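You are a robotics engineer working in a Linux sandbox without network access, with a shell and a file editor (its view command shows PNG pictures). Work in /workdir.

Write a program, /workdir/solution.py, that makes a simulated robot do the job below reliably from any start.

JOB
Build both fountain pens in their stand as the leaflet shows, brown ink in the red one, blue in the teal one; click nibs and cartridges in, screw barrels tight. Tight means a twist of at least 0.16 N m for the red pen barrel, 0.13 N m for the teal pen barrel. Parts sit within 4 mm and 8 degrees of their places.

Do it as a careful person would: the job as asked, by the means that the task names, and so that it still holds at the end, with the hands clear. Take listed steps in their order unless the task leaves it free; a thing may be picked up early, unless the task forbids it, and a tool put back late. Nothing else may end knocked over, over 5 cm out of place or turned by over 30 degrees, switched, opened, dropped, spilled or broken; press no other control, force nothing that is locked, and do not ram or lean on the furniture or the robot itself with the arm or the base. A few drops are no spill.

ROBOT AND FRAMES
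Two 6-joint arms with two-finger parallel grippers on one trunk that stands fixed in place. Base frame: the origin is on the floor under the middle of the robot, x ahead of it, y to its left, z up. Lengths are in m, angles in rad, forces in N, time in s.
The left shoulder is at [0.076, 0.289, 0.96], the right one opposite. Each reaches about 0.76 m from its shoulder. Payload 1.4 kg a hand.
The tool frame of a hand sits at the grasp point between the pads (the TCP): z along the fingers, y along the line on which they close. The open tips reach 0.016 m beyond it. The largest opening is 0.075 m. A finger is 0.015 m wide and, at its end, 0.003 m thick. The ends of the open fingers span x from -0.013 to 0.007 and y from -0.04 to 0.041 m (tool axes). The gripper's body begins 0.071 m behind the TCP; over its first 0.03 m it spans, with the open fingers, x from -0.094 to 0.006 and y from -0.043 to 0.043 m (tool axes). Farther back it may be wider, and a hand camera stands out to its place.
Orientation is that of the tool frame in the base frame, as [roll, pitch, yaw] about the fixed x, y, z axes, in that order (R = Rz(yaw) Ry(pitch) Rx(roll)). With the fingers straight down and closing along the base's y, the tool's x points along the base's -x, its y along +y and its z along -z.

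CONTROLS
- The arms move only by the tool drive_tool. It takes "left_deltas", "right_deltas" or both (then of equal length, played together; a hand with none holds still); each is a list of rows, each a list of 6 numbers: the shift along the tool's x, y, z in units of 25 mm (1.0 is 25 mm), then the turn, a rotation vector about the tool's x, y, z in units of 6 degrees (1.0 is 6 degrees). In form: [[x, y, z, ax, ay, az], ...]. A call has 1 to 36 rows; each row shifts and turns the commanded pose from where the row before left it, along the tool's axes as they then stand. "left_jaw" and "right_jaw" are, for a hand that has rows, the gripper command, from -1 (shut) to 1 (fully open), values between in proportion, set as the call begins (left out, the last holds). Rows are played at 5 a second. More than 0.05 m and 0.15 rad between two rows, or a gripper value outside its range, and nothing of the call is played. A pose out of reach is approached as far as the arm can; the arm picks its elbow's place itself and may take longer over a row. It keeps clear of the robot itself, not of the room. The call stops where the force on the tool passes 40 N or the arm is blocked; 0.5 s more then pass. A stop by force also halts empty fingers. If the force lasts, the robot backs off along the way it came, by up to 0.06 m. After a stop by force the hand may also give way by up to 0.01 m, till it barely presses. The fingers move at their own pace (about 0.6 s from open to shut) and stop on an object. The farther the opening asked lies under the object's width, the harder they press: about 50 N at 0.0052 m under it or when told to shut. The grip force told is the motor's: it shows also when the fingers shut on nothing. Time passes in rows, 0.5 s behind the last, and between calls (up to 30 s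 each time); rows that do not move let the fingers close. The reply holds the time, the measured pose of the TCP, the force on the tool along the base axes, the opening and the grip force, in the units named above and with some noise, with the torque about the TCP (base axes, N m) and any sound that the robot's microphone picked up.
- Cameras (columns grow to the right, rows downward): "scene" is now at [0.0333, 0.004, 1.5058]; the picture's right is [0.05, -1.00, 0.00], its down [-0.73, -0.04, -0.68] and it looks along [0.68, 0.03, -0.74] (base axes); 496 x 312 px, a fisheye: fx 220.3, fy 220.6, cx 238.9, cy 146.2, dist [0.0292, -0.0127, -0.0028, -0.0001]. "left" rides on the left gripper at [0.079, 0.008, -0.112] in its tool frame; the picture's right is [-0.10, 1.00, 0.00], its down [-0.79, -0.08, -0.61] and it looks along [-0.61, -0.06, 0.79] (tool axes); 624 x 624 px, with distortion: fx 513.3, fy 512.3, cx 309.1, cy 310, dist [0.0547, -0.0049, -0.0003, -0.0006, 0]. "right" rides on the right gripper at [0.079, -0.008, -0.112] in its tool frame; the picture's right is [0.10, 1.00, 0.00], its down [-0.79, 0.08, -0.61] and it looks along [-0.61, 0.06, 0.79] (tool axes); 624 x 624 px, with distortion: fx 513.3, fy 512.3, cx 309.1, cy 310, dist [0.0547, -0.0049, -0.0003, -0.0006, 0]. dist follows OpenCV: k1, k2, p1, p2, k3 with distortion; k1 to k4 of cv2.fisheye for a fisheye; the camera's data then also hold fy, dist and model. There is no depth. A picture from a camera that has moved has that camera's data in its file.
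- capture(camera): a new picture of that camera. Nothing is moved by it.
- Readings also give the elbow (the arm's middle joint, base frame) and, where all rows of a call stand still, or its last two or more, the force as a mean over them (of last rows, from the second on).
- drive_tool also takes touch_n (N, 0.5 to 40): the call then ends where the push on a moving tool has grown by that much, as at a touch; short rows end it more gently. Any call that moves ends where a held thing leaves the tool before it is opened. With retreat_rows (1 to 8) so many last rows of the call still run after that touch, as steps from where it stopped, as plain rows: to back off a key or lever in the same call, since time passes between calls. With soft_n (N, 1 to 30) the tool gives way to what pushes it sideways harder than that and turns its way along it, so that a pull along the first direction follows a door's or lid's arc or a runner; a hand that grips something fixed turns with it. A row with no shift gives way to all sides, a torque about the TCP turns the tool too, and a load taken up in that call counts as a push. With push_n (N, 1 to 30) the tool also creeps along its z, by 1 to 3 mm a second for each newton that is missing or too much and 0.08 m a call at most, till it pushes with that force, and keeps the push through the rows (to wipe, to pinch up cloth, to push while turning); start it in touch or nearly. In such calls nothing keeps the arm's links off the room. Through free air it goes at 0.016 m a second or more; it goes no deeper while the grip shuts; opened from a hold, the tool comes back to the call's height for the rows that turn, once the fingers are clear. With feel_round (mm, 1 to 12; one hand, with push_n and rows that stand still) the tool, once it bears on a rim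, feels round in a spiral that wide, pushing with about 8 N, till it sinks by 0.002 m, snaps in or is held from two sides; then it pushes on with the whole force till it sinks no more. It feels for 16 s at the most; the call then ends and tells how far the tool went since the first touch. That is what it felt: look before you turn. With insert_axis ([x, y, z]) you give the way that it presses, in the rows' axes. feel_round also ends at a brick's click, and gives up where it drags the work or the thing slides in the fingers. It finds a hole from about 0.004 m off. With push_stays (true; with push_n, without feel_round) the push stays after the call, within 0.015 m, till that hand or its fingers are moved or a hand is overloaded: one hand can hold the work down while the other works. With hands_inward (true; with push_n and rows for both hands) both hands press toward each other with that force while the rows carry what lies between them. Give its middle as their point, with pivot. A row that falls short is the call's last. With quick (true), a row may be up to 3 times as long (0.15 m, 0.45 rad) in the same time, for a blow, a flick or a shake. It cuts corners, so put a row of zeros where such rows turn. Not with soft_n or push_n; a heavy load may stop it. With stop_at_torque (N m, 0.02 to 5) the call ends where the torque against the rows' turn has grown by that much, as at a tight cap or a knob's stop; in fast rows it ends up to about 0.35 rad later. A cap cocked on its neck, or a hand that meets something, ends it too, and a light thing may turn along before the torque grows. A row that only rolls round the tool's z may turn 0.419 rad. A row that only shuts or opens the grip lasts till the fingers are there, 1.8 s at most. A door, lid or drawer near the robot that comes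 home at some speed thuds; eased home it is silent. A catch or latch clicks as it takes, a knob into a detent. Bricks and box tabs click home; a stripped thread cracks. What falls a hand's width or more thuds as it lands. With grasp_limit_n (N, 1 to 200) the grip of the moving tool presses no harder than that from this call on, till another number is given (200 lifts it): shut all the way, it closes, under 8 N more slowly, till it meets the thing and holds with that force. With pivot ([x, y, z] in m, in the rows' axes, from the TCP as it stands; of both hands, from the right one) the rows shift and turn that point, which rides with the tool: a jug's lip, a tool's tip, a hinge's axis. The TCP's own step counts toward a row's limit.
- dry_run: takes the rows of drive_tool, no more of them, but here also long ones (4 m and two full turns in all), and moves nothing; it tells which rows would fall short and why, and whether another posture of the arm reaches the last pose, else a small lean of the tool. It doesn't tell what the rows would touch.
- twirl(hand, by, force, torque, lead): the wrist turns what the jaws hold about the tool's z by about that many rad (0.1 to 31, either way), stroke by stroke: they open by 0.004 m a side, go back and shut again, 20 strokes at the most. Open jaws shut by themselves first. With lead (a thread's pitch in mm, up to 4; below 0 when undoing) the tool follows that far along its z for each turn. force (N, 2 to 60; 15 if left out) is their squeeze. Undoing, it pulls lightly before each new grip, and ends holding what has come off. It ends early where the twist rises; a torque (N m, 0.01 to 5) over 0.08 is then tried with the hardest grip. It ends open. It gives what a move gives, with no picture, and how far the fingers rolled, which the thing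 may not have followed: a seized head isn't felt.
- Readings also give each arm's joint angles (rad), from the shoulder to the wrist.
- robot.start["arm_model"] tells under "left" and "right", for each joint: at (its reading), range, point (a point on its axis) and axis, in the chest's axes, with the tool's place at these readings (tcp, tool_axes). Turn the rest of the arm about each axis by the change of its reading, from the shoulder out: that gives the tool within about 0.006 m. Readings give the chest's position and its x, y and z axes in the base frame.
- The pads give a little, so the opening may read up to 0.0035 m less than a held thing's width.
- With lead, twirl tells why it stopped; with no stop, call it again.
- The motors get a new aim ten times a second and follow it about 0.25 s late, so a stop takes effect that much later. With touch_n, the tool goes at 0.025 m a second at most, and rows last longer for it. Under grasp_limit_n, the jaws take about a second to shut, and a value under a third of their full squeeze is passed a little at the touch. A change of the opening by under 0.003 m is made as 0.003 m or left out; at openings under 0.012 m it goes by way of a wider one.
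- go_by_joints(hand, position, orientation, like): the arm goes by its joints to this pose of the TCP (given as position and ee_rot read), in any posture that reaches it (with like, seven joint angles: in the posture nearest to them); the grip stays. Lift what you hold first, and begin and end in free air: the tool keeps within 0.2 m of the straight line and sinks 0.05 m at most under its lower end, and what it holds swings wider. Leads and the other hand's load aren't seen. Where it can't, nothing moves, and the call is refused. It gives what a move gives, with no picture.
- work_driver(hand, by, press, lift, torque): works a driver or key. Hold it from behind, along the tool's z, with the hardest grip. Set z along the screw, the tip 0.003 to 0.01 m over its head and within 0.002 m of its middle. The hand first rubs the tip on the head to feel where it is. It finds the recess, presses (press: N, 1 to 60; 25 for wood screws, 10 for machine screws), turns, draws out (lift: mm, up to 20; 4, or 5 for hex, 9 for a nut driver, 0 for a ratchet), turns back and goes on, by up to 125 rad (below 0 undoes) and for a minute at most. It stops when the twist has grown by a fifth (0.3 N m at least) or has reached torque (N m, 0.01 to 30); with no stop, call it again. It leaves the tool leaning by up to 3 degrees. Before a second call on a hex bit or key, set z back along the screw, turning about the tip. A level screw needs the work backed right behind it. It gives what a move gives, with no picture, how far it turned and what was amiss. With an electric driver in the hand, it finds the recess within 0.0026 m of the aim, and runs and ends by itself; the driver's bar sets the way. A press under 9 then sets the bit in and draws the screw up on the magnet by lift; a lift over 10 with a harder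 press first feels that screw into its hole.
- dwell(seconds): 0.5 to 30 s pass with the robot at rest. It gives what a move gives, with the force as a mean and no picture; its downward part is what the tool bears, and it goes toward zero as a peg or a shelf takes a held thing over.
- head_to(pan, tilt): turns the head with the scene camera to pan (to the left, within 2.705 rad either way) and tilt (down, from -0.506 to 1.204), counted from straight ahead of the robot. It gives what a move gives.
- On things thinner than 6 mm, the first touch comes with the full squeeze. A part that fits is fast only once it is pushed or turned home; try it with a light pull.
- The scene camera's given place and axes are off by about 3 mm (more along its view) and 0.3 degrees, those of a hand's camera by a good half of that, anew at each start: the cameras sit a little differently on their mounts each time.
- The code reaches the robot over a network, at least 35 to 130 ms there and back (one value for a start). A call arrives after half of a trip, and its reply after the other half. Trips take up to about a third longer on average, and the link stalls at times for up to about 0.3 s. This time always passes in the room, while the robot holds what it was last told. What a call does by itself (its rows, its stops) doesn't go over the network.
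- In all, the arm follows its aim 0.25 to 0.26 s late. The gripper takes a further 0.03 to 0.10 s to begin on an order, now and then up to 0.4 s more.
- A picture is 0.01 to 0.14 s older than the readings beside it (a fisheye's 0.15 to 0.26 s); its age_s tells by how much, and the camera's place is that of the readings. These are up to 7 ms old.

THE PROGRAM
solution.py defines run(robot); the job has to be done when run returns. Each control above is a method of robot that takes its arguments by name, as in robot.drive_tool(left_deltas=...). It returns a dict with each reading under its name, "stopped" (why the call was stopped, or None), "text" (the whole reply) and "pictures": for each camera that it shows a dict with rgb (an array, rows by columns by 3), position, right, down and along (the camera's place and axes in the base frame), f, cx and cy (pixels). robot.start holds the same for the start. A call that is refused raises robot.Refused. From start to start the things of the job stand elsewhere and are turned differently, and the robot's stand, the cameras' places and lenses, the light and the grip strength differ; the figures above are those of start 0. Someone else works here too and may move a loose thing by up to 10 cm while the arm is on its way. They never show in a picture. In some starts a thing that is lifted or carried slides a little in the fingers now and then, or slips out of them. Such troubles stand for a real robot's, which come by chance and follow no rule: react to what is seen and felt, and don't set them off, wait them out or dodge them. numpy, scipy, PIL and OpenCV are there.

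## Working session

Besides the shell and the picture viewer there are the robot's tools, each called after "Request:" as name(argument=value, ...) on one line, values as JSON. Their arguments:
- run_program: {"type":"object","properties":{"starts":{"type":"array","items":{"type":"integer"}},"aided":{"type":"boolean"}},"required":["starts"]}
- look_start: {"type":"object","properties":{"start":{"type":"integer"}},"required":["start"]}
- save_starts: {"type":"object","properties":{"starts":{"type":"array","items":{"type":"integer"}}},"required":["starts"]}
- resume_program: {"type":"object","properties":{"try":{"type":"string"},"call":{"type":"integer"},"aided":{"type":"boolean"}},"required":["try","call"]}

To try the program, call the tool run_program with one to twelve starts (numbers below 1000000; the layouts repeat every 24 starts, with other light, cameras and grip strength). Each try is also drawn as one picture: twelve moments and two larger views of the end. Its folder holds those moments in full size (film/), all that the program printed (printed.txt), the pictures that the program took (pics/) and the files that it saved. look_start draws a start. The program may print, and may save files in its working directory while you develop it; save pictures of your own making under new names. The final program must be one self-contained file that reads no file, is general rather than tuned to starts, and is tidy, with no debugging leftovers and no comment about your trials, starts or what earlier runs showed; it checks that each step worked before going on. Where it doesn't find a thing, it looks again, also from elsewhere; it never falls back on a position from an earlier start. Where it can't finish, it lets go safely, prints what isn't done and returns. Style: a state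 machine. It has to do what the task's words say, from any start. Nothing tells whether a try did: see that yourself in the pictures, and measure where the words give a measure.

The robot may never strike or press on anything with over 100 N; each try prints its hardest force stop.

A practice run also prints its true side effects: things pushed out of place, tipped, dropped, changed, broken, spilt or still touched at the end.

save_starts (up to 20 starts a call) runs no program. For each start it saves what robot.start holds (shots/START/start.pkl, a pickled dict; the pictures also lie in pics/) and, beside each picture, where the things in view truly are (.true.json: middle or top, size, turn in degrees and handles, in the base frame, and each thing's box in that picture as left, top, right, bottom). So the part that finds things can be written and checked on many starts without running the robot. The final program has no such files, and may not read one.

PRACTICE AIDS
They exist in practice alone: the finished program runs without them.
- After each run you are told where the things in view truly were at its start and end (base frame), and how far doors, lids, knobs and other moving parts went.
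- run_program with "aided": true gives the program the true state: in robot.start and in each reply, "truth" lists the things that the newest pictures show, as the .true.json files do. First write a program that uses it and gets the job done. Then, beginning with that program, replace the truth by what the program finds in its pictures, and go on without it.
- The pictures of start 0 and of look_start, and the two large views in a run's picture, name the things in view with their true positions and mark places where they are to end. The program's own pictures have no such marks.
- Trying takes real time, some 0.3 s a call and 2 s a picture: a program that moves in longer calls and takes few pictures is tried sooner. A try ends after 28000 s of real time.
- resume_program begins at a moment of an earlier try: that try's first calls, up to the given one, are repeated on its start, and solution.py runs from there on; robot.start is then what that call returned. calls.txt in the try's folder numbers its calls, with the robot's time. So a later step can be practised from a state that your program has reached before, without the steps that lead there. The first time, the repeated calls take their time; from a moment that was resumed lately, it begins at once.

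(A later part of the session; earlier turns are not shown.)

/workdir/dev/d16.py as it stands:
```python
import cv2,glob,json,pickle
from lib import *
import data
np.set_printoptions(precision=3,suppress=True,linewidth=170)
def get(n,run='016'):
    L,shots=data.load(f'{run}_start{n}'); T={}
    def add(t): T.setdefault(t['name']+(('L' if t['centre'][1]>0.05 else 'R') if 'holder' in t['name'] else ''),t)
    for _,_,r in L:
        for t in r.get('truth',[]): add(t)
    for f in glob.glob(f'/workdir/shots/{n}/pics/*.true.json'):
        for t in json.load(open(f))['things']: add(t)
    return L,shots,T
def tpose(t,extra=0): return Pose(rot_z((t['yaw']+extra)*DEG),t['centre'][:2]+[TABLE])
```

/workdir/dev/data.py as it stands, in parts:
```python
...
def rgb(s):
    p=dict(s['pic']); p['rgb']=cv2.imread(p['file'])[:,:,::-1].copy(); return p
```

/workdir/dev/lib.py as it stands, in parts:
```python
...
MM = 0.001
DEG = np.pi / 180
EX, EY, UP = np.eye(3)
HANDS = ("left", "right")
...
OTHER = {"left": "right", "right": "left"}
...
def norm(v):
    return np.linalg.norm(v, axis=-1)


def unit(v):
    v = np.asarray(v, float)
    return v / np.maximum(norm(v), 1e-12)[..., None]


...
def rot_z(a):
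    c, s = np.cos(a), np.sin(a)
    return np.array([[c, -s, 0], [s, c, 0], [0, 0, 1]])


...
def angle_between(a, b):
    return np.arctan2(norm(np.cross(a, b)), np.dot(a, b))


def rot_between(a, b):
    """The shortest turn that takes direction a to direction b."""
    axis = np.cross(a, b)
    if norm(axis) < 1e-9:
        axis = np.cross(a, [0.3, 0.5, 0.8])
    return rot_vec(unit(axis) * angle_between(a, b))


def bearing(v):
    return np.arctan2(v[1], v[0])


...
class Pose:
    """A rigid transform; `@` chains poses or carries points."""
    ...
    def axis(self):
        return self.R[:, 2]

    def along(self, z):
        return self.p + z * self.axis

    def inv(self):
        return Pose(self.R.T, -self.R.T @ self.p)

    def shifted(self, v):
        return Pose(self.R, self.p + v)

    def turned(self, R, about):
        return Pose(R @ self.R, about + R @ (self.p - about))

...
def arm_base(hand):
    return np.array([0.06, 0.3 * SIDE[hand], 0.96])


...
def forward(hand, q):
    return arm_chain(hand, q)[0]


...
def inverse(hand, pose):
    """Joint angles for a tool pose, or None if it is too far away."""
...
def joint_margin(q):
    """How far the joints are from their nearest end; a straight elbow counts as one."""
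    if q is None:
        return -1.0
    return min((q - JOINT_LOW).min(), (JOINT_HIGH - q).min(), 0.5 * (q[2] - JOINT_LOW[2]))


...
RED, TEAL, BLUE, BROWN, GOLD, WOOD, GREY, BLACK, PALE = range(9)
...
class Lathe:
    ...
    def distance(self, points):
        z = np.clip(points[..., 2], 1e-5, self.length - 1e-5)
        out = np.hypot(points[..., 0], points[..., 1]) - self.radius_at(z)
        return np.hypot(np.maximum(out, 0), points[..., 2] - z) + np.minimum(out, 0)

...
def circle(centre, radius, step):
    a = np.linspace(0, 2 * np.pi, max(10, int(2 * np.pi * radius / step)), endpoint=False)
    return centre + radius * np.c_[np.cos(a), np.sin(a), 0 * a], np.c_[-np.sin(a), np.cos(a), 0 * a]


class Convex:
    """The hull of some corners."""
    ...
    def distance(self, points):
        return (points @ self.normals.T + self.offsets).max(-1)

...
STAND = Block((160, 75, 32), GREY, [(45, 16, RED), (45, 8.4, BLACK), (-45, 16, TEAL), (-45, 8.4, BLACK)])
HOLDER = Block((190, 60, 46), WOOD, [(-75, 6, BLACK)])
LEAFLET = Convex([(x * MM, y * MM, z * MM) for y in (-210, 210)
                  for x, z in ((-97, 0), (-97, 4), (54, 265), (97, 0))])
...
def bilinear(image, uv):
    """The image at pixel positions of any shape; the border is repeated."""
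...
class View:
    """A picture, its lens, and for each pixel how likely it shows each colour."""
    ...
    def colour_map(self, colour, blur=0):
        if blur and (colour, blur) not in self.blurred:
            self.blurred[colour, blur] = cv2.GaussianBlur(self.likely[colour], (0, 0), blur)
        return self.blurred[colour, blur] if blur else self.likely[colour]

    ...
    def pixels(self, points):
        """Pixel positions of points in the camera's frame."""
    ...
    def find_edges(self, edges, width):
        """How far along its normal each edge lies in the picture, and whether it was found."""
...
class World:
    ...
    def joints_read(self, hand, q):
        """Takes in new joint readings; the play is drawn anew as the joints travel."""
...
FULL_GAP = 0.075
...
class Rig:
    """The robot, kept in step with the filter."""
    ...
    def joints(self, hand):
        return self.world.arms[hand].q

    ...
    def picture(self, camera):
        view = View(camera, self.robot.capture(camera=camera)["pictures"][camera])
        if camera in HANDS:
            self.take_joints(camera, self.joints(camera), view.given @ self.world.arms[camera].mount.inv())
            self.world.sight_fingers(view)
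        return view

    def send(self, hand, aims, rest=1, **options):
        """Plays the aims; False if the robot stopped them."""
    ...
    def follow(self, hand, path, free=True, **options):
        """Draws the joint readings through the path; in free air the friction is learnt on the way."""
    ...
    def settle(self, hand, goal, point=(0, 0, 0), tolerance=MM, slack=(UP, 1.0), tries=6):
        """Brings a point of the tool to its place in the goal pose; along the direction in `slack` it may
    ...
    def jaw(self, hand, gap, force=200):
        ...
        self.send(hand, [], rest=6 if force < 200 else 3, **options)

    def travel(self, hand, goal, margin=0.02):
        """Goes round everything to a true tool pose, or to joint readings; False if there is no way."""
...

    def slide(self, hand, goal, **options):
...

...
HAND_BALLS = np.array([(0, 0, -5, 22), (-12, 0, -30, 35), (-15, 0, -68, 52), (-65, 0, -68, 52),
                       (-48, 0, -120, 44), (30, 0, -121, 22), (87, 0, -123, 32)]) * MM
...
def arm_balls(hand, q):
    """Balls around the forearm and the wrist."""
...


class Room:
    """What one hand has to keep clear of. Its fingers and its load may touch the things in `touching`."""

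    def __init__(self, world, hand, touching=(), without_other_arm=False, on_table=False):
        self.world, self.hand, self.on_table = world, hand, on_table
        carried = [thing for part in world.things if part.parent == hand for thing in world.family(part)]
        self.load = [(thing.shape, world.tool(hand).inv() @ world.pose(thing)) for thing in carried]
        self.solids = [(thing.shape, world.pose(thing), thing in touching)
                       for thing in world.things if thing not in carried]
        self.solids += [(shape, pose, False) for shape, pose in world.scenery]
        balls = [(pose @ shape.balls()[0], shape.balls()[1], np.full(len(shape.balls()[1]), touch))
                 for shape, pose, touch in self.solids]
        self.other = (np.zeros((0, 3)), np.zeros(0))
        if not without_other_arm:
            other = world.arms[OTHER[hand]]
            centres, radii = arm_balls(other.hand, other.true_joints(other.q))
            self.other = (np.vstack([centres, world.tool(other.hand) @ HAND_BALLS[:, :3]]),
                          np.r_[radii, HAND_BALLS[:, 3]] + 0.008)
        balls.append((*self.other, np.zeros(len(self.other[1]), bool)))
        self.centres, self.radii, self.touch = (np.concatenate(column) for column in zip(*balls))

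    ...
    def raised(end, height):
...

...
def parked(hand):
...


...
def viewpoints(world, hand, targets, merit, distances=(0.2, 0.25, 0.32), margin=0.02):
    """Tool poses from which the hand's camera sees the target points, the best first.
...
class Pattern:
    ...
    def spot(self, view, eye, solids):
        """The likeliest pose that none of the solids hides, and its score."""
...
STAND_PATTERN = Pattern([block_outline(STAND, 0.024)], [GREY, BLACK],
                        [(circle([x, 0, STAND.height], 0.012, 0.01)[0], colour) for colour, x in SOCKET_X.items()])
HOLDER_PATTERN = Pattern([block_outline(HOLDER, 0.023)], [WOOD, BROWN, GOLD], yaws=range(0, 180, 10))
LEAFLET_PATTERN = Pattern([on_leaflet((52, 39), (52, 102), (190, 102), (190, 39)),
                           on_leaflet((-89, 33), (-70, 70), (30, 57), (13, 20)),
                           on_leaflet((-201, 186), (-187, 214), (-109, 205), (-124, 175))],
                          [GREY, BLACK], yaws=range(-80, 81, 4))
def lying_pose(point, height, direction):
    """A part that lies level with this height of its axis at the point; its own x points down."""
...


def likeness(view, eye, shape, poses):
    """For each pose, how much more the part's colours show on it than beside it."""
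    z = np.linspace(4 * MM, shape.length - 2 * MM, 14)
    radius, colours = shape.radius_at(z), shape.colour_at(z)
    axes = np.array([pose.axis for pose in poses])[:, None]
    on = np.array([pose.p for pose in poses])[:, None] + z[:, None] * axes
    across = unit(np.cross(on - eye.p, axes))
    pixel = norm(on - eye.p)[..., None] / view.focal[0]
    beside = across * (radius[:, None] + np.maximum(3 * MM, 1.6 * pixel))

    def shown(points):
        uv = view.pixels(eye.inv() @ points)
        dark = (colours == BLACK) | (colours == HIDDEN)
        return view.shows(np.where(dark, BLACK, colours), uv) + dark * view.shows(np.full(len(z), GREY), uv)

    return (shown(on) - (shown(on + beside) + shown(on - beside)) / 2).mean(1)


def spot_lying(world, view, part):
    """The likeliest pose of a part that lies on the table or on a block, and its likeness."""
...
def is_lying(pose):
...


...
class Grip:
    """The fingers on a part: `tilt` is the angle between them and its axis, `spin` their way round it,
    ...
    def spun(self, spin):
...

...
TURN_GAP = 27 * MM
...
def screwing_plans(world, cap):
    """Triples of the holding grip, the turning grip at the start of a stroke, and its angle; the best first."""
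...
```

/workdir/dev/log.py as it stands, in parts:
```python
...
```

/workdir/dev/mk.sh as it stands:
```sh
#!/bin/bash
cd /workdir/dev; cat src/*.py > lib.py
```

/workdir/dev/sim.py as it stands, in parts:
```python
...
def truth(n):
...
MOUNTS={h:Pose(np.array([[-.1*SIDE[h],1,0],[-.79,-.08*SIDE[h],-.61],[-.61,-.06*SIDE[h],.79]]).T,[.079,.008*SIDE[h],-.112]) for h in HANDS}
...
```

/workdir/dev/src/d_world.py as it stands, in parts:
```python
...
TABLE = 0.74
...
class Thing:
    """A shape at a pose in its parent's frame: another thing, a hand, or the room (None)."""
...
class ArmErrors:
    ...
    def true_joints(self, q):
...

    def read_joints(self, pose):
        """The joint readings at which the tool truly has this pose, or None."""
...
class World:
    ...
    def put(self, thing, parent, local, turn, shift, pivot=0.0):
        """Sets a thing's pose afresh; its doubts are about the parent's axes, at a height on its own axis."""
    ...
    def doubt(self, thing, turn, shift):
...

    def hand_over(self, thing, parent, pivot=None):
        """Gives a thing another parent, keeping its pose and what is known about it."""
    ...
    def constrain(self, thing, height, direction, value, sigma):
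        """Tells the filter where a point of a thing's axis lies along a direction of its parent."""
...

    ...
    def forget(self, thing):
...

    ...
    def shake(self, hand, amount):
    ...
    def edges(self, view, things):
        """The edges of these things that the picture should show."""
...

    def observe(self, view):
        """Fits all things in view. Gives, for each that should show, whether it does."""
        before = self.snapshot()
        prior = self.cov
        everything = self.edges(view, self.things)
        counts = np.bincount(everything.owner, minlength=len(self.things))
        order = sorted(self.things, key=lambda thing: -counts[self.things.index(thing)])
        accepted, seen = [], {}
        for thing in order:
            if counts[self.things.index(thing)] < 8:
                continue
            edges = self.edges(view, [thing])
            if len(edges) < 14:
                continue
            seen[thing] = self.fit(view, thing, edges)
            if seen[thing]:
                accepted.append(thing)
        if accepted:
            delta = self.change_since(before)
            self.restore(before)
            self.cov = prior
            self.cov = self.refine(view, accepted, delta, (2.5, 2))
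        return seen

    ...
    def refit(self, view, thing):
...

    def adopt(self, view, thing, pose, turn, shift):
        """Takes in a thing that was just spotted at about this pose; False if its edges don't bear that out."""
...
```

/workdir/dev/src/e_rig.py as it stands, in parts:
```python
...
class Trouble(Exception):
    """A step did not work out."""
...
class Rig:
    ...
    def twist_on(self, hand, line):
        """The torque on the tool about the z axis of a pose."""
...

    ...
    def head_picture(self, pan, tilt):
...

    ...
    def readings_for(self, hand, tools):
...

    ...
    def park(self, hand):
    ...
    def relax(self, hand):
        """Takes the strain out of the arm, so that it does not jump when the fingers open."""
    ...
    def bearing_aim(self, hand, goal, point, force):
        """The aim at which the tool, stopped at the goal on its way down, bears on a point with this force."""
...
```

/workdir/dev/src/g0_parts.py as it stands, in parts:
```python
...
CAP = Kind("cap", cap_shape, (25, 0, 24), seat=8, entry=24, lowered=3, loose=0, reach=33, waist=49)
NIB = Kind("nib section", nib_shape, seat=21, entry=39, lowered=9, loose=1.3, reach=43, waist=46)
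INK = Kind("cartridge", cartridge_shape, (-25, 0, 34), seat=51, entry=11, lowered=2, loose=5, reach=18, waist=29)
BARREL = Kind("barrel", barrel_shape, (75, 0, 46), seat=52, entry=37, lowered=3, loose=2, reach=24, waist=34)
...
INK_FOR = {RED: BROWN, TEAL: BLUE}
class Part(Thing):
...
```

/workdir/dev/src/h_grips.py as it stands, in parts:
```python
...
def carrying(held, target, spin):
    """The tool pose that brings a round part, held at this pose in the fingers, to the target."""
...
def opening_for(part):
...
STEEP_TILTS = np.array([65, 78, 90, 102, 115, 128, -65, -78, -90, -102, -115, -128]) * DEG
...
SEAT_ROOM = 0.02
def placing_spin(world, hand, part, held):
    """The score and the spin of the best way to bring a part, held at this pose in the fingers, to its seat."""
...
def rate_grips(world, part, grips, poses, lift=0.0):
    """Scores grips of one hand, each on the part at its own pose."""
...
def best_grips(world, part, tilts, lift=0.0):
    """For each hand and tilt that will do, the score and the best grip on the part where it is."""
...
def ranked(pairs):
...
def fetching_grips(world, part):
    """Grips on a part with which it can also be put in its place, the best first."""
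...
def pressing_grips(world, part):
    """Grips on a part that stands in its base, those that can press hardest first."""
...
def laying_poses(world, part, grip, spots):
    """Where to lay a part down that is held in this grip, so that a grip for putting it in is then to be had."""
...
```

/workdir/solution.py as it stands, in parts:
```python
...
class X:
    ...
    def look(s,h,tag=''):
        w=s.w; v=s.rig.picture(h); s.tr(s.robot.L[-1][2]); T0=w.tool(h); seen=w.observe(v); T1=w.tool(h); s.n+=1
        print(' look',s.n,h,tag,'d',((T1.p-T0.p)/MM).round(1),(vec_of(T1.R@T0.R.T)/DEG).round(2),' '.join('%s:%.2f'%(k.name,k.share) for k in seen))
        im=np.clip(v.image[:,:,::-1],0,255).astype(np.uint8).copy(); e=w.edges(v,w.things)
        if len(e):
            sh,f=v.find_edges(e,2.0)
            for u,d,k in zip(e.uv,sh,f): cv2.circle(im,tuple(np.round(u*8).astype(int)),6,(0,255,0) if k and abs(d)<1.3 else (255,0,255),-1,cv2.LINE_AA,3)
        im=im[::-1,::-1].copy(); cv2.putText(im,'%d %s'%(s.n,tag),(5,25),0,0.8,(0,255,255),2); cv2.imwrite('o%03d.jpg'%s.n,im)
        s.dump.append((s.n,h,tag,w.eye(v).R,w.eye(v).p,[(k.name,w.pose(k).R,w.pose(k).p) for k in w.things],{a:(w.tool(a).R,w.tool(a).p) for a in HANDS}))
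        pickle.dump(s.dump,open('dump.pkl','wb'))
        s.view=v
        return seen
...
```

```bash
cd /workdir/dev; export OMP_NUM_THREADS=1; python3 - <<'E'
s=open('src/g_find.py').read()
s=s.replace('''def likeness(view, eye, shape, poses):
    """For each pose, how much more the part's colours show on it than beside it."""
    z = np.linspace(4 * MM, shape.length - 2 * MM, 14)''','''def likeness(view, eye, shape, poses, lowest=4 * MM):
    """For each pose, how much more the part's colours show on it, from this height up, than beside it."""
    z = np.linspace(lowest, shape.length - 2 * MM, 14)''')
open('src/g_find.py','w').write(s)
E
cat > src/i_bench.py <<'E'
# ---------------------------------------------------------------------------------------------
# The things on the table
# ---------------------------------------------------------------------------------------------

LEVEL = np.array([1, 1, 0])


class Bench:
    """The stand, the holders and the parts, and how they are found."""

    def __init__(self, world):
        self.world = world
        self.stand = Thing("stand", STAND)
        self.holders = [Thing("holder", HOLDER), Thing("holder", HOLDER)]
        self.parts = []
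        for pen in (RED, TEAL):
            base = self.stand
            for kind in (CAP, NIB, INK, BARREL):
                self.parts.append(Part(kind, INK_FOR[pen] if kind is INK else pen, base))
                base = base if kind is INK else self.parts[-1]
        self.overview = None

    def of_kind(self, kind):
        return [part for part in self.parts if part.kind is kind]

    def survey(self, view):
        """Finds the big things in a picture of the head's camera; False if one is missing."""
        world, eye = self.world, self.world.eye(view)
        solids, found = [], []
        for shape, pattern, least in ((LEAFLET, LEAFLET_PATTERN, 0.6), (STAND, STAND_PATTERN, 0.85),
                                      (HOLDER, HOLDER_PATTERN, 0.5), (HOLDER, HOLDER_PATTERN, 0.5)):
            score, pose = pattern.spot(view, eye, solids)
            if score < least:
                return False
            solids.append((shape, pose))
            found.append(pose)
        first = self.stand.local is None
        poses = found[1:2] + (self.stock(view, found[2:]) if first else self.match_holders(found[2:]))
        world.scenery = solids[:1]
        for thing, pose in zip([self.stand] + self.holders, poses):
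            world.put(thing, None, pose, 2 * DEG * UP, 7 * MM * LEVEL)
        if first:
            for part in self.parts:
                if part.holder:
                    self.put_in_slot(part)
        world.observe(view, [self.stand] + self.holders)
        self.overview = view
        return True

    def stock(self, view, poses):
        """Tells which way round the holders stand and which parts each one has; gives their poses."""
        def fits(part, pose):
            return likeness(view, self.world.eye(view), part.shape, [pose @ part.kind.slot],
                            HOLDER.height - part.kind.slot.p[2] + 3 * MM)[0]

        def best_order(parts, poses):
            return max((sum(map(fits, order, poses)), i, order) for i, order in enumerate((parts, parts[::-1])))

        ways = itertools.product(*[(pose, pose @ Pose(rot_z(np.pi))) for pose in poses])
        poses = max(ways, key=lambda way: sum(best_order(self.of_kind(kind), way)[0] for kind in (CAP, BARREL)))
        for kind in (CAP, INK, BARREL):
            for part, holder in zip(best_order(self.of_kind(kind), poses)[2], self.holders):
                part.holder = holder
        return list(poses)

    def match_holders(self, poses):
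        """The poses in the order of the holders, each the way round that it was before."""
        poses = min((poses, poses[::-1]), key=lambda order: sum(norm(pose.p - holder.local.p)
                                                                for pose, holder in zip(order, self.holders)))
        return [pose if pose.R[:, 0] @ holder.local.R[:, 0] > 0 else pose @ Pose(rot_z(np.pi))
                for pose, holder in zip(poses, self.holders)]

    def put_in_slot(self, part):
        self.world.put(part, part.holder, part.kind.slot, 1 * DEG * LEVEL, 0.4 * MM, 10 * MM)

    def put_in_base(self, part, rise, doubt):
        self.world.put(part, part.base, part.seat.shifted(rise * UP), 1.5 * DEG * LEVEL,
                       0.3 * MM * LEVEL + doubt * UP, min(part.kind.entry, 30 * MM) / 2)

    def find_lying(self, view, part):
        """Looks in a picture for a part that lies about."""
        score, pose = spot_lying(self.world, view, part)
        if score < 0.2:
            return False
        if view.fisheye:
            self.world.put(part, None, pose, [DEG, DEG, 8 * DEG], 5 * MM * LEVEL + 0.3 * MM * UP, part.shape.centre[2])
            return True
        return self.world.adopt(view, part, pose, [DEG, DEG, 10 * DEG], 10 * MM * LEVEL + 0.3 * MM * UP)

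    def find_standing(self, view, part):
        """Looks in a hand's picture for a part in its base or in its holder."""
        for in_base in (True, False) if part.holder else (True,):
            if in_base:
                self.put_in_base(part, part.kind.loose, 4 * MM)
            else:
                self.put_in_slot(part)
            if self.world.refit(view, part):
                return True
            self.world.forget(part)
        return False

    def table_spots(self, room, step=0.04):
        """Points of the table's top that are this far from all things."""
        world, view = self.world, self.overview
        spots = np.mgrid[0.2:0.8:step, -0.48:0.49:step, :1].reshape(3, -1).T + TABLE * UP
        solids = [(thing.shape, world.pose(thing)) for thing in world.things if not thing.parent in HANDS] + world.scenery
        free = np.min([shape.distance(pose.inv() @ (spots + 2 * MM * UP)) for shape, pose in solids], 0)
        around = view.pixels(world.eye(view).inv() @ (spots[:, None] + circle(np.zeros(3), 0.045, 0.03)[0]))
        pale = bilinear(view.colour_map(PALE, 1), around).min(1) > 0.4
        between = Convex(np.vstack([pose @ shape.corners for shape, pose in solids if isinstance(shape, Convex)]))
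        outside = between.distance(spots + MM * UP)
        return spots[(free > room) & ((outside < 0) | (pale | (room <= 0)) & (outside < 0.13))]
E
python3 - <<'E'
s=open('src/d_world.py').read()
s=s.replace('''    def observe(self, view):
        """Fits all things in view. Gives, for each that should show, whether it does."""''','''    def observe(self, view, things=None):
        """Fits these things, or all. Gives, for each that should show, whether it does."""''')
s=s.replace('''        everything = self.edges(view, self.things)
        counts = np.bincount(everything.owner, minlength=len(self.things))
''','''        counts = np.bincount(self.edges(view, things or self.things).owner, minlength=len(self.things))
''')
open('src/d_world.py','w').write(s)
E
cat > src/j_job.py <<'E'
# ---------------------------------------------------------------------------------------------
# The job
# ---------------------------------------------------------------------------------------------

HEAD_VIEWS = ((0.0, 1.0), (0.25, 1.15), (-0.25, 0.85), (0.5, 0.9), (-0.5, 1.1))
MOST_TROUBLES = 9
PRESS_FORCES = (5, 9, 13, 16, 19, 22, 25, 28, 31)
MOST_LEAD = 0.105
TIGHT = {RED: 0.16, TEAL: 0.13}
TURN_SQUEEZE = 22


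class Job:
    """The state machine. Each state does one step, checks it, and returns the next state."""

    def __init__(self, robot):
        self.rig = Rig(robot)
        self.world = self.rig.world
        self.bench = Bench(self.world)
        self.part = self.view = None
        self.last_seen = {}
        self.troubles = 0

    def run(self):
        state = self.survey
        while state:
            try:
                state = state()
            except Trouble as trouble:
                print(f"{self.part.name if self.part else 'table'}: {trouble}")
                self.troubles += 1
                if self.part:
                    self.part.troubles += 1
                state = self.recover if self.troubles < 4 * MOST_TROUBLES and state != self.finish else None
        self.report()

    # States

    def survey(self):
        """Takes the arms out of the way and finds the big things."""
        for hand in sorted(HANDS, key=lambda hand: self.world.tool(hand).p[0]):
            self.rig.park(hand)
        for pan, tilt in HEAD_VIEWS:
            if self.bench.survey(self.rig.head_picture(pan, tilt)):
                break
        else:
            raise Trouble("the stand, the holders and the leaflet are not all to be seen")
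        for part in self.bench.parts:
            if part.parent is None and (part.local is not None or part.kind is NIB):
                self.lose(part)
                self.bench.find_lying(self.bench.overview, part)
        return self.choose

    def choose(self):
        """Takes the parts in the leaflet's order; within a step, the farther pen comes first."""
        kinds = (CAP, NIB, INK, BARREL)
        parts = sorted(self.bench.parts, key=lambda part: (kinds.index(part.kind), -self.socket(part)[0]))
        due = [part for part in parts if not part.done and part.troubles < MOST_TROUBLES
               and all(other.done for other in parts[:parts.index(part)] if other.cap is part.cap)]
        held = [part for part in parts if part.held]
        self.part = (held + due + [None])[0]
        if self.part is None:
            return self.finish
        if self.part.held:
            return self.insert if self.part in due else self.lay
        if self.part.local is None:
            return self.find
        return self.check if self.part.parent is self.part.base else self.pick

    def find(self):
        """Looks for a part whose place is not known: with the head, then with the hands, all over the table."""
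        part, world, bench = self.part, self.world, self.bench
        for pan, tilt in HEAD_VIEWS[1:3]:
            if bench.find_lying(self.rig.head_picture(pan, tilt), part) and part.troubles % 3 != 2:
                return self.pick
            world.forget(part)
        places = [part.place(world).along(part.shape.length / 2)]
        places += [world.pose(part.holder) @ part.kind.slot.along(0.03)] if part.holder else []
        spots = bench.table_spots(0.0, 0.14)
        places += list(spots[np.argsort(norm(spots - self.last_seen.get(part, places[0])))])
        for place in places:
            hand = min(HANDS, key=lambda hand: norm(place - arm_base(hand)))
            if self.watch(hand, place[None], lambda sight: -sight[2], distances=(0.27, 0.33)):
                if bench.find_standing(self.view, part) or bench.find_lying(self.view, part):
                    return self.choose
        part.troubles += 3
        raise Trouble("it is nowhere to be seen")

    def pick(self):
        part = self.part
        grip = self.choose_grip(part)
        self.approach(part, grip)
        if part.parent is None:
            better = self.choose_grip(part, like=grip)
            if better is not grip:
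                self.approach(part, better)
            grip = better
        self.close_in(part, grip)
        self.grab(part, grip)
        self.lift(part)
        return self.insert

    def insert(self):
        """Lines the held part up over its base, with the other hand's camera as a second eye, and lowers it in."""
        part, world, rig = self.part, self.world, self.rig
        hand, kind, helper = part.parent, part.kind, OTHER[part.parent]
        score, spin = placing_spin(world, hand, part, part.local)
        if not np.isfinite(score):
            return self.lay

        def tool(rise):
            return carrying(part.local, part.place(world, rise), spin)

        self.go(hand, tool(kind.entry + SEAT_ROOM), tool(kind.lowered))
        self.allow_slip(part)
        seen = self.look(hand)
        mouth = part.place(world, kind.entry).p
        own_sight = unit((mouth - world.tool(hand) @ world.arms[hand].mount.p) * LEVEL)
        if not self.watch(helper, mouth + np.outer([0, 0.015, 0.03], UP), lambda sight: side_view(sight, own_sight)):
            raise Trouble("the other hand finds no place to watch from")
        if not (seen.get(part.base) or self.seen.get(part.base)):
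            raise Trouble(f"the {part.base.name} is not where it was")
        for attempt in range(6):
            for height in (8 * MM, 3.5 * MM) if attempt == 0 else (4 * MM,):
                rig.slide(hand, tool(kind.entry + height), free=attempt == 0)
                self.allow_slip(part, 0.3)
                if not any([self.look(eye).get(part) for eye in (hand, helper)]):
                    raise Trouble("it is not to be seen in the fingers")
                rig.settle(hand, tool(kind.entry + height), height / 5, part.local.p, (UP, 4), tries=4)
            rig.slide(hand, tool(kind.lowered), free=False)
            self.allow_contact(part)
            self.look(helper)
            offset = part.offset(world)
            print("lowered", offset / MM)
            if offset[2] < kind.entry - 3 * MM and norm(offset[:2]) < 3.5 * MM:
                break
        else:
            rig.slide(hand, tool(kind.entry + SEAT_ROOM), free=False)
            raise Trouble("it does not find its way in")
        if kind is INK:
            return self.press
        self.release(part)
        return self.check

    def check(self):
        """Looks at a part in its base, and tells what it still needs."""
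        part, world = self.part, self.world
        middle = part.place(world).along(part.shape.length - 0.015)
        seen = any([self.look(hand).get(part) for hand in HANDS if self.sees(hand, middle)])
        for hand in sorted(HANDS, key=lambda hand: norm(middle - arm_base(hand))):
            if not seen and self.watch(hand, middle + np.outer([-0.015, 0.015], UP), side_view):
                seen = self.seen.get(part)
        if not seen:
            self.lose(part)
            raise Trouble("it is not in its place")
        rise = part.offset(world)[2]
        print("check", part.name, part.offset(world) / MM)
        if part.kind is BARREL and not (part.tight and rise < 3 * MM):
            return self.screw
        if rise > 3 * MM or (part.kind in (NIB, INK) and not part.clicked):
            return self.press
        part.done = True
        self.bench.put_in_base(part, 0.0, 0.1 * MM)
        print(f"The {part.name} is in.")
        return self.choose

    def press(self):
        """Presses a part straight down, harder step by step, till it clicks."""
        part, world, rig = self.part, self.world, self.rig
        if not part.held:
            grips = pressing_grips(world, part)
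            if not grips:
                raise Trouble("there is no grip to press it with")
            grip = grips[part.troubles % min(3, len(grips))]
            self.approach(part, grip)
            self.close_in(part, grip)
            self.grab(part, grip)
        hand, point = part.parent, part.local.along(part.kind.entry)
        tool = world.tool(hand)
        goal = tool.turned(rot_between(world.pose(part).axis, UP), tool @ point)
        goal = goal.shifted(np.r_[self.socket(part)[:2], part.place(world, part.kind.entry + part.kind.loose).p[2]] - goal @ point)
        outward = unit((goal.p - arm_base(hand)) * LEVEL)
        rig.sounds, pressed = "", 0
        for force in PRESS_FORCES[:2] if part.kind is CAP else PRESS_FORCES:
            aims = [rig.bearing_aim(hand, goal, point, force * (share * outward - UP)) for share in (0, 0.1, 0.2, 0.3)]
            aims = [aim for aim in aims if norm(forward(hand, aim).p - goal.p) < MOST_LEAD + 0.012]
            if not aims or "snap" in rig.sounds:
                break
            rig.send(hand, aims[:1], rest=2)
            pressed = force
            print("press", force, rig.force(hand), rig.sounds)
        part.clicked = "snap" in rig.sounds
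        rig.send(hand, [rig.bearing_aim(hand, goal, point, share * pressed * -UP) for share in (0.4, 0)], rest=2)
        if part.kind is NIB and not part.clicked:
            part.clicked = self.holds_fast(part)
        self.release(part, 0.0 if part.clicked else None)
        if part.kind is not CAP and not part.clicked:
            raise Trouble(f"it did not click under {pressed} N")
        part.troubles += part.kind is CAP
        return self.check

    def screw(self):
        """One hand holds the cap while the other turns the barrel, stroke by stroke, till the twist is there."""
        barrel, world, rig = self.part, self.world, self.rig
        plans = screwing_plans(world, barrel.cap)
        if not plans:
            raise Trouble("there is no room for both hands")
        hold, turn, angle = plans[min(3 * barrel.troubles, len(plans) - 1)]
        print("plan", hold.hand, hold.tilt / DEG, hold.spin / DEG, hold.height, turn.tilt / DEG, turn.spin / DEG, angle / DEG)
        turn = turn.raised(-NIB.seat - BARREL.seat)
        self.approach(barrel.cap, hold)
        self.close_in(barrel.cap, hold)
        rig.jaw(hold.hand, 0)
        if abs(rig.gap(hold.hand) - 14.6 * MM) > 2.5 * MM:
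            raise Trouble("the holding hand missed the cap")
        world.doubt(barrel.cap, 2 * DEG * LEVEL, 0)
        self.approach(barrel, turn, alone=False)
        self.close_in(barrel, turn, TURN_GAP)
        self.strokes(barrel, turn, angle)
        for hand in (turn.hand, hold.hand):
            rig.relax(hand)
            rig.jaw(hand, TURN_GAP + 4 * MM)
            self.back_off(hand)
        self.bench.put_in_base(barrel.cap, 0.0, 0.1 * MM)
        self.bench.put_in_base(barrel, 0.0, 2 * MM)
        return self.check

    def lay(self):
        """Lays the held part on a free spot, turned so that it can be taken up in a better grip."""
        part, world, rig = self.part, self.world, self.rig
        hand, held = part.parent, part.local
        waist = held.along(part.kind.waist)
        grip = Grip(hand, np.arctan2(-held.axis[0], -held.axis[2]), 0.0, part.kind.waist, waist[2])
        for room in (0.06, 0.045, 0.03):
            poses = laying_poses(world, part, grip, self.bench.table_spots(room)[:24])
            if poses:
                break
        else:
            raise Trouble("there is no place to lay it")

        def tool(height):
            return carrying(part.local, poses[0].shifted(height * UP), np.pi if grip.tilt < 0 else 0)

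        self.go(hand, tool(0.035), tool(0))
        self.allow_slip(part)
        self.look(hand)
        for height in (10, 5, 0, -4):
            if not rig.pressed(hand):
                rig.slide(hand, tool(height * MM), free=height > 5)
        rig.relax(hand)
        pose = world.pose(part)
        rig.jaw(hand, 2 * part.shape.radius + 14 * MM)
        middle = pose.along(part.kind.waist) * LEVEL + (TABLE + part.shape.radius) * UP
        world.put(part, None, lying_pose(middle, part.kind.waist, bearing(pose.axis)), [DEG, DEG, 8 * DEG],
                  5 * MM * LEVEL + 0.3 * MM * UP, part.shape.centre[2])
        self.back_off(hand)
        self.spot_again(hand, part)
        part.troubles += 0.5
        return self.choose

    def recover(self):
        """Frees the fingers of what they are not carrying, backs off and looks at the table anew."""
        for hand in sorted(HANDS, key=lambda hand: -self.world.tool(hand).p[2]):
            part = next((part for part in self.bench.parts if part.parent == hand), None)
            self.rig.relax(hand)
            if part and self.rig.gap(hand) < 2.5 * MM:
                self.lose(part)
            elif part and part.offset(self.world)[2] < part.kind.entry - 3 * MM and norm(part.offset(self.world)[:2]) < 4 * MM:
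                self.release(part)
            elif part:
                self.rig.slide(hand, self.world.tool(hand).shifted(0.03 * UP), free=False)
            elif self.world.tool(hand).p[2] < TABLE + 0.2:
                self.rig.jaw(hand, max(self.rig.gap(hand), TURN_GAP))
                self.back_off(hand)
        return self.survey

    def finish(self):
        for hand in HANDS:
            self.rig.park(hand)

    def report(self):
        missing = [part.name for part in self.bench.parts if not part.done]
        print("Not done: " + ", ".join(missing) if missing else "Both pens are built.")

    # Looking

    def socket(self, part):
        return part.cap.place(self.world).p

    def look(self, hand):
        """Takes a picture with a hand's camera; gives, for each thing that should show, whether it does."""
        for part in self.bench.parts:
            if part.held and self.rig.gap(part.parent) < 2.5 * MM:
                self.lose(part)
                raise Trouble("it slipped out of the fingers")
        self.view = self.rig.picture(hand)
        self.seen = self.world.observe(self.view)
        for part in self.bench.parts:
            if part.held and self.seen.get(part) is False:
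                self.allow_slip(part, 3)
                self.seen[part] = self.world.refit(self.view, part)
        return self.seen

    def sees(self, hand, point):
        seen_from = (self.world.tool(hand) @ self.world.arms[hand].mount).inv() @ point
        return seen_from[2] < 0.36 and angle_between(seen_from, UP) < 28 * DEG

    def watch(self, hand, targets, merit, **options):
        """Takes a hand's camera to where it sees the target points, and looks; False if it can't get there."""
        for tool in viewpoints(self.world, hand, targets, merit, **options)[:6]:
            if self.rig.travel(hand, tool, gap=FULL_GAP):
                self.look(hand)
                return True
        return False

    def spot_again(self, hand, part):
        """Looks at a part that lies on the table; it may have rolled or been moved."""
        self.lose(part)
        self.look(hand)
        if not self.bench.find_lying(self.view, part):
            raise Trouble("it is not where it was")

    def lose(self, part):
        if part.local is not None:
            self.last_seen[part] = self.world.pose(part).p
        self.world.forget(part)

    def allow_slip(self, part, amount=1.0):
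        self.world.doubt(part, amount * np.array([0.1, 4, 0.1]) * DEG, amount * np.array([2, 0.05, 2]) * MM)

    def allow_contact(self, part):
        self.allow_slip(part, 0.5)
        self.world.shake(part.parent, 2.0)

    # Moving

    def go(self, hand, tool, then, alone=True, **options):
        """Travels to a tool pose; the other arm is parked first if it is in the way there or at the pose after."""
        if alone and not arms_apart(self.world, hand, [tool, then]):
            self.rig.park(OTHER[hand])
        if not self.rig.travel(hand, tool, **options):
            if alone:
                self.rig.park(OTHER[hand])
            if not self.rig.travel(hand, tool, **options):
                raise Trouble(f"the {hand} arm finds no free way")

    def choose_grip(self, part, like=None):
        """A grip with which the part can be put in, or else laid down anew; `like` is kept while it will do."""
        world, pose = self.world, self.world.pose(part)
        grips = fetching_grips(world, part)
        if not grips and is_lying(pose):
            grips = ranked((score - abs(np.cos(grip.tilt)), grip) for score, grip in best_grips(world, part, STEEP_TILTS, 0.04))
        if not grips:
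            raise Trouble("there is no grip on it")
        same = [grip for grip in grips if like and (grip.hand, grip.tilt) == (like.hand, like.tilt)]
        if same and rate_grips(world, part, [like], [pose], 0.04)[0] > 0:
            return like
        return grips[int(part.troubles) // 2 % min(3, len(grips))]

    def approach(self, part, grip, alone=True):
        """Travels to a hand's breadth from the grip, and makes sure that the part is there."""
        world, hand = self.world, grip.hand
        pose = world.pose(part)
        self.go(hand, grip.tool(pose, 0.06), grip.tool(pose), alone, gap=opening_for(part) + 8 * MM)
        if part.parent is None:
            return self.spot_again(hand, part)
        block = part.holder if part.parent is part.holder else self.bench.stand
        world.doubt(block, 0.3 * DEG * UP, MM * LEVEL)
        seen = self.look(hand)
        if not (seen.get(part) or seen.get(block)):
            raise Trouble(f"the {block.name} is not where it was")

    def close_in(self, part, grip, gap=None):
        """Brings the open fingers round the part, correcting by sight on the way."""
        world, rig, hand = self.world, self.rig, grip.hand
        lying, seen = part.parent is None, False
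        for back, tolerance, slack in ((0.025, 1.8 * MM, 3), (0.005 if lying else 0, 1.2 * MM, 1)):
            rig.slide(hand, grip.tool(world.pose(part), back), gap=gap or opening_for(part))
            seen |= bool(self.look(hand).get(part))
            if not seen:
                if part.troubles >= 2 and not part.done:
                    self.lose(part)
                raise Trouble(f"the {part.name} is not to be seen before the fingers")
            goal = grip.tool(world.pose(part), back)
            if rig.settle(hand, goal, tolerance, slack=(goal.axis, slack), tries=3) > 5 * MM:
                raise Trouble("the fingers do not get to their place")
        if lying and not rig.pressed(hand):
            rig.slide(hand, grip.tool(world.pose(part), -0.003), free=False)

    def grab(self, part, grip):
        world, hand = self.world, grip.hand
        self.rig.jaw(hand, 0)
        if abs(self.rig.gap(hand) + 1.4 * MM - 2 * part.shape.radius) > 2.5 * MM:
            raise Trouble(f"the fingers closed to {self.rig.gap(hand) / MM:.1f} mm")
        world.hand_over(part, hand, grip.height)
        world.doubt(part, 3 * DEG, np.array([1, 3, 1.5]) * MM)
        for height in (grip.height - 0.01, grip.height + 0.01):
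            world.constrain(part, height, EY, 0, 0.2 * MM)

    def lift(self, part):
        hand = part.parent
        self.rig.slide(hand, self.world.tool(hand).shifted(0.04 * UP), free=False)
        self.allow_slip(part)
        if self.look(hand).get(part) is False:
            raise Trouble("it is not to be seen in the fingers")

    def release(self, part, rise=None):
        """Lets go of a part that stands in its base."""
        hand = part.parent
        self.rig.relax(hand)
        self.rig.jaw(hand, 2 * part.shape.radius + 16 * MM)
        self.bench.put_in_base(part, part.kind.loose if rise is None else rise, 4 * MM)
        if part.kind is not CAP:
            self.world.doubt(part.cap, DEG * LEVEL, 0)
        self.back_off(hand)

    def back_off(self, hand):
        tool = self.world.tool(hand)
        for way in (-tool.axis, unit(UP - tool.axis), UP):
            if joint_margin(self.world.arms[hand].read_joints(tool.shifted(0.05 * way))) > 0:
                return self.rig.slide(hand, tool.shifted(0.05 * way), free=False)

    def holds_fast(self, nib):
        """A light pull: a nib section that has clicked in lifts its cap along."""
        world, hand = self.world, nib.parent
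        start = world.tool(hand)
        self.rig.slide(hand, start.shifted(0.01 * UP), free=False)
        world.doubt(nib.cap, DEG * LEVEL, 6 * MM * UP)
        self.allow_contact(nib)
        self.watch(OTHER[hand], nib.cap.place(world).p + np.outer([0.04, 0.07], UP), side_view)
        lifted, gap = nib.cap.offset(world)[2], nib.offset(world)[2]
        print("pull", lifted / MM, gap / MM)
        self.rig.slide(hand, start, free=False)
        self.bench.put_in_base(nib.cap, 0.0, 0.1 * MM)
        return lifted > 4 * MM and gap < 2 * MM

    def strokes(self, barrel, turn, angle):
        world, rig, hand = self.world, self.rig, turn.hand
        spins = np.linspace(turn.spin, turn.spin - angle, int(angle / (6 * DEG)) + 1)
        for stroke in range(int(4 * np.pi / angle) + 2):
            pen = world.pose(barrel)
            path = rig.readings_for(hand, [turn.spun(spin).tool(pen) for spin in spins])
            rig.jaw(hand, 0, TURN_SQUEEZE)
            rig.follow(hand, path[1:], free=False, rest=2)
            print("stroke", stroke, rig.twist_on(hand, pen))
            rig.follow(hand, path[-2::-1], gap=TURN_GAP, wait=3)


def side_view(sight, other_sight=None):
    """Rates a line of sight: best is one from the side and, if another is given, across that."""
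    across = 1 if other_sight is None else norm(np.cross(sight, other_sight))
    return 1.5 * across * (1 - 0.5 * sight[2] ** 2) - 2 * max(0, 0.3 + sight[2])


def run(robot):
    Job(robot).run()
E
python3 - <<'E'
s=open('src/f_plan.py').read()
s=s.replace('''class Room:''','''def whole_arm_balls(hand, q):
    centres, radii = arm_balls(hand, q)
    return np.vstack([centres, forward(hand, q) @ HAND_BALLS[:, :3]]), np.r_[radii, HAND_BALLS[:, 3]]


def arms_apart(world, hand, tools):
    """Whether the other arm, where it is, is well away from these poses of a hand."""
    other = world.arms[OTHER[hand]]
    there, their_radii = whole_arm_balls(other.hand, other.true_joints(other.q))
    balls = [whole_arm_balls(hand, q) for q in (inverse(hand, tool) for tool in tools) if q is not None]
    return all((norm(centres[:, None] - there) - radii[:, None] - their_radii).min() > 0.04 for centres, radii in balls)


class Room:''')
s=s.replace('''            centres, radii = arm_balls(other.hand, other.true_joints(other.q))
            self.other = (np.vstack([centres, world.tool(other.hand) @ HAND_BALLS[:, :3]]),
                          np.r_[radii, HAND_BALLS[:, 3]] + 0.008)
''','''            self.other = whole_arm_balls(other.hand, other.true_joints(other.q))
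''')
open('src/f_plan.py','w').write(s)
E
ls src; mv src/g0_parts.py src/b3_kinds.py.tmp; mv src/b3_kinds.py.tmp src/f2_kinds.py; mv src/f_plan.py src/f1_plan.py; ./mk.sh; python3 -c "import lib"; wc -l lib.py
```

```text
a_geom.py
b1_shapes.py
b2_parts.py
c_vision.py
d_world.py
e_rig.py
f_plan.py
g0_parts.py
g_find.py
h_grips.py
i_bench.py
j_job.py
2352 lib.py
```

```bash
cd /workdir/dev; export OMP_NUM_THREADS=1; cat > xj.py <<'E'
import pickle,time,traceback
np.set_printoptions(precision=2,suppress=True,linewidth=170)
DONE=[]; LOOSE=[]; STOP=None
class Dev(Job):
    def __init__(s,robot):
        s.robot=robot; s.n=0; s.dump=[]; s.truth={}; s.shim=True; s.t0=time.process_time()
        Job.__init__(s,robot)
        for name in('survey','choose','find','pick','insert','check','press','screw','lay','recover','finish'):
            def wrap_(f,name=name):
                def g():
                    if name!='choose': print('== %s %s  call %d t %.0f cpu %.0f'%(name,s.part.name if s.part else '',s.calls(),s.rig.reply['t'],time.process_time()-s.t0))
                    if STOP and STOP(s,name): raise KeyboardInterrupt
                    r=f()
                    if name=='survey' and s.shim: s.apply_shim()
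                    return r
                return g
            setattr(s,name,wrap_(getattr(s,name)))
    def calls(s): return len([1 for l in s.robot.L if l[0] not in('note','start')])
    def apply_shim(s):
        s.shim=False
        for p in s.bench.parts:
            if p.name in DONE: s.bench.put_in_base(p,0,.1*MM); p.done=p.clicked=p.tight=True
            if p.name in LOOSE: s.bench.put_in_base(p,p.kind.loose,3*MM)
        for t in s.world.things: print('   ',t.name,s.world.pose(t).p*1000,'%.0f'%(bearing(s.world.pose(t).R[:,2 if t.parent is None and isinstance(t,Part) else 0])/DEG))
    def tr(s):
        for l in s.robot.L[-6:]:
            for t in l[2].get('truth',[]): s.truth[t['name']]=t
    def tell(s,*names):
        s.tr(); return ' '.join('%s'%(t and (t['centre'],t['yaw'],t['tilt']),) for n in names for t in[s.truth.get(n)])
    def look(s,h):
        w=s.world; T0=w.tool(h); seen=Job.look(s,h); T1=w.tool(h); s.n+=1; v=s.view
        print('  look',s.n,h[0],'d',((T1.p-T0.p)/MM).round(1),' '.join('%s:%d'%(''.join(x[:3] for x in k.name.split()[:2]),100*k.share) for k in seen))
        im=np.clip(v.image[:,:,::-1],0,255).astype(np.uint8).copy(); e=w.edges(v,w.things)
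        if len(e):
            sh,f=v.find_edges(e,2.0)
            for u,d,k in zip(e.uv,sh,f): cv2.circle(im,tuple(np.round(u*8).astype(int)),6,(0,255,0) if k and abs(d)<1.3 else (255,0,255),-1,cv2.LINE_AA,3)
        im=im[::-1,::-1].copy(); cv2.putText(im,'%d %s'%(s.n,h),(5,25),0,0.8,(0,255,255),2); cv2.imwrite('o%03d.jpg'%s.n,im)
        s.dump.append((s.n,h,s.calls(),w.eye(v).R,w.eye(v).p,[(k.name,w.pose(k).R,w.pose(k).p,getattr(k,'share',0) if seen.get(k) else 0) for k in w.things],{a:(w.tool(a).R,w.tool(a).p,s.rig.gap(a)) for a in HANDS}))
        return seen
def main(robot):
    job=JOB(robot)
    try: job.run()
    except KeyboardInterrupt: print('stopped')
    except Exception: print(traceback.format_exc())
    finally: pickle.dump(job.dump,open('dump.pkl','wb'))
JOB=Dev
E
cat > bj.sh <<'E'
#!/bin/bash
cd /workdir/dev; ./mk.sh; cat lib.py xj.py "$@" log.py > ../solution.py; python3 -m py_compile ../solution.py; rm -rf ../__pycache__
E
chmod +x bj.sh
cat > y1.py <<'E'
DONE=['red cap','teal cap','red nib section','brown cartridge']; LOOSE=['red barrel']
class J(Dev):
    def choose(s):
        s.part=[p for p in s.bench.parts if p.name=='red barrel'][0]
        return s.check
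    def recover(s): raise KeyboardInterrupt
    def strokes(s,barrel,turn,angle):
        world,rig,hand=s.world,s.rig,turn.hand; o=OTHER[hand]
        spins=np.linspace(turn.spin,turn.spin-angle,int(angle/(6*DEG))+1)
        def say(tag):
            pen=world.pose(barrel); r=rig.reply
            print(tag,'call',s.calls(),'tw %.3f %.3f'%(rig.twist_on(hand,pen),rig.twist_on(o,pen)),'F',rig.force(hand),rig.force(o),'lead5 %.2f'%((rig.servos[hand].aim-rig.joints(hand))[5]/DEG),r[hand+'_finger_gap'],r[hand+'_grasp_force'],s.tell('red pen barrel','red desk pen cap'),rig.sounds)
        G=[12]*14+[16,20,25,30,40,200,200]; k=0; high=0
        total=0
        while k<len(G):
            pen=world.pose(barrel)
            path=rig.readings_for(hand,[turn.spun(spin).tool(pen) for spin in spins])
            if total==0:
                rig.follow(hand,path[1:],rest=2); say('dry'); s.look(hand); base=rig.twist_on(hand,pen)
                path=rig.readings_for(hand,[turn.spun(spin).tool(world.pose(barrel)) for spin in spins])
                rig.follow(hand,path[-2::-1]); say('back')
            rig.jaw(hand,0,G[k]); say('shut %d'%G[k])
            m=len(path)//2
            rig.follow(hand,path[1:m+1],free=False,rest=2); say('  half')
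            rig.follow(hand,path[m+1:],free=False,rest=2); say('  end ')
            tw=rig.twist_on(hand,pen); total+=angle
            if k<13: k=14 if tw-base>0.1 else (k if total<6*np.pi else 14)
            else: k+=1
            if 'crack' in rig.sounds: break
            rig.follow(hand,path[-2::-1],gap=TURN_GAP,wait=3)
        s.look(o)
    def screw(s):
        Dev.screw(s); Dev.check(s); return s.finish
_sp=screwing_plans
def screwing_plans(w,cap):
    P=_sp(w,cap)
    print([(p[0].hand,round(p[0].tilt/DEG),round(p[0].spin/DEG),round(p[1].tilt/DEG),round(p[1].spin/DEG),round(p[2]/DEG)) for p in P[:10]])
    return [p for p in P if p[1].tilt==0 and p[2]>45*DEG] or P
JOB=J
E
./bj.sh y1.py; cat > t.py <<'E'
# offline: survey on run 016 pictures
from d16 import *
from sim import MOUNTS
import time
for n in range(12):
    L,shots,T=get(n); w=World(MOUNTS)
    for h in HANDS: w.joints_read(h,parked(h))
    b=Bench(w); v=View('scene',data.rgb([s for s in shots if s['cam']=='scene'][1])); t0=time.time()
    print(n,b.survey(v),end=' ')
    def err(P,t,extra):
        if t is None: return '   -'
        Q=tpose(t,extra); return '%s %.1f'%(((P.p-Q.p)[:2]/MM).round(0),(np.degrees(bearing(P.R[:,0])-bearing(Q.R[:,0]))+180)%360-180)
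    print(err(b.stand.local,T['pen stand'],180),'%.2f'%b.stand.share,end=' ')
    for ho in b.holders: print('|',err(ho.local,T.get('pen part holder'+('L' if ho.local.p[1]>0.05 else 'R')),0),'%.2f'%ho.share,'LR'[int(ho.local.p[1]<.05)],''.join(p.name[:2] for p in b.parts if p.holder is ho),end=' ')
    for p in b.of_kind(NIB):
        sc,_=spot_lying(w,v,p); ok=b.find_lying(v,p); t=T.get(p.name)
        print('| nib %.2f'%sc,ok and t and ((p.local.along(.031)-t['centre'])[:2]/MM).round(0),ok and round(bearing(p.local.axis)/DEG),end=' ')
    print(len(b.table_spots(.06)),len(b.table_spots(0,.14)),'%.1fs'%(time.time()-t0))
E
python3 t.py
```

```text
0 True [-3.  4.] 0.2 0.62 | [-2.  4.] -0.3 0.95 R brtete | [-3.  5.] -0.1 1.00 L rerebl | nib 0.42 [-5.  9.] -65 | nib 0.48 [2. 6.] -165 43 16 0.5s
1 True [0. 8.] 1.0 0.53 | [-1.  8.] -0.7 0.97 R brtete | [0. 8.] -179.5 0.84 L rerebl | nib 0.28 [-2.  9.] -30 | nib 0.42 [ 1. 14.] -105 26 12 0.4s
2 True [-4.  1.] 0.5 0.56 | [-5. -0.] -179.4 0.84 L rerebl | [-4. -1.] -0.2 0.95 R brtete | nib 0.28 [2. 5.] -145 | nib 0.38 [-2. -1.] 130 38 12 0.4s
3 True [2. 4.] 0.5 0.93 | [1. 4.] 0.6 1.00 L reblte | [2. 5.] -178.8 0.80 R brrete | nib 0.28 [3. 4.] 60 | nib 0.38 [5. 2.] 115 41 20 0.3s
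4 True [5. 2.] -0.5 0.57 | [-3.  2.] -0.1 0.47 R teblte | [5. 1.] -179.9 0.89 L rebrre | nib 0.16 False False | nib 0.43 [6. 0.] 55 43 18 0.4s
5 True [-0.  1.] 0.0 0.66 | [-1.  1.] 0.1 1.00 R brtete | [1. 3.] -179.2 0.89 L rerebl | nib 0.27 [ -739. -1049.] 110 | nib 0.34 [1. 4.] 115 44 16 0.5s
6 True [1. 7.] 0.6 0.61 | [2. 6.] 0.6 1.00 R brtete | [2. 7.] 0.3 1.00 L rerebl | nib 0.00 False False | nib 0.44 [-1.  7.] -25 41 17 0.4s
7 True [-1.  3.] 0.9 0.58 | [-3.  4.] -0.9 0.58 R brtete | [-1.  4.] -0.1 1.00 L rerebl | nib 0.35 [-4.  2.] 35 | nib 0.39 [-2.  7.] -85 37 16 0.4s
8 True [1. 2.] 0.5 0.51 | [0. 4.] 0.3 0.90 R brtete | [1. 2.] 0.5 1.00 L rerebl | nib 0.00 False False | nib 0.44 [-2. -1.] 60 35 15 0.4s
9 True [7. 4.] -0.1 0.57 | [4. 3.] 0.1 1.00 R brtete | [7. 5.] -179.6 0.84 L rerebl | nib 0.27 [4. 2.] 35 | nib 0.39 [4. 6.] -25 38 16 0.4s
10 True [-2. -6.] 0.4 0.56 | [-10.  -6.] 1.3 0.47 R brtete | [-2. -7.] -0.1 1.00 L rerebl | nib 0.00 False False | nib 0.33 [-3. -6.] 80 42 16 0.4s
11 True [2. 6.] 0.0 0.60 | [2. 6.] -0.4 1.00 R brtete |    - 1.00 L rerebl | nib 0.36 [3. 6.] 40 | nib 0.34 [8. 7.] -165 24 16 0.4s
```

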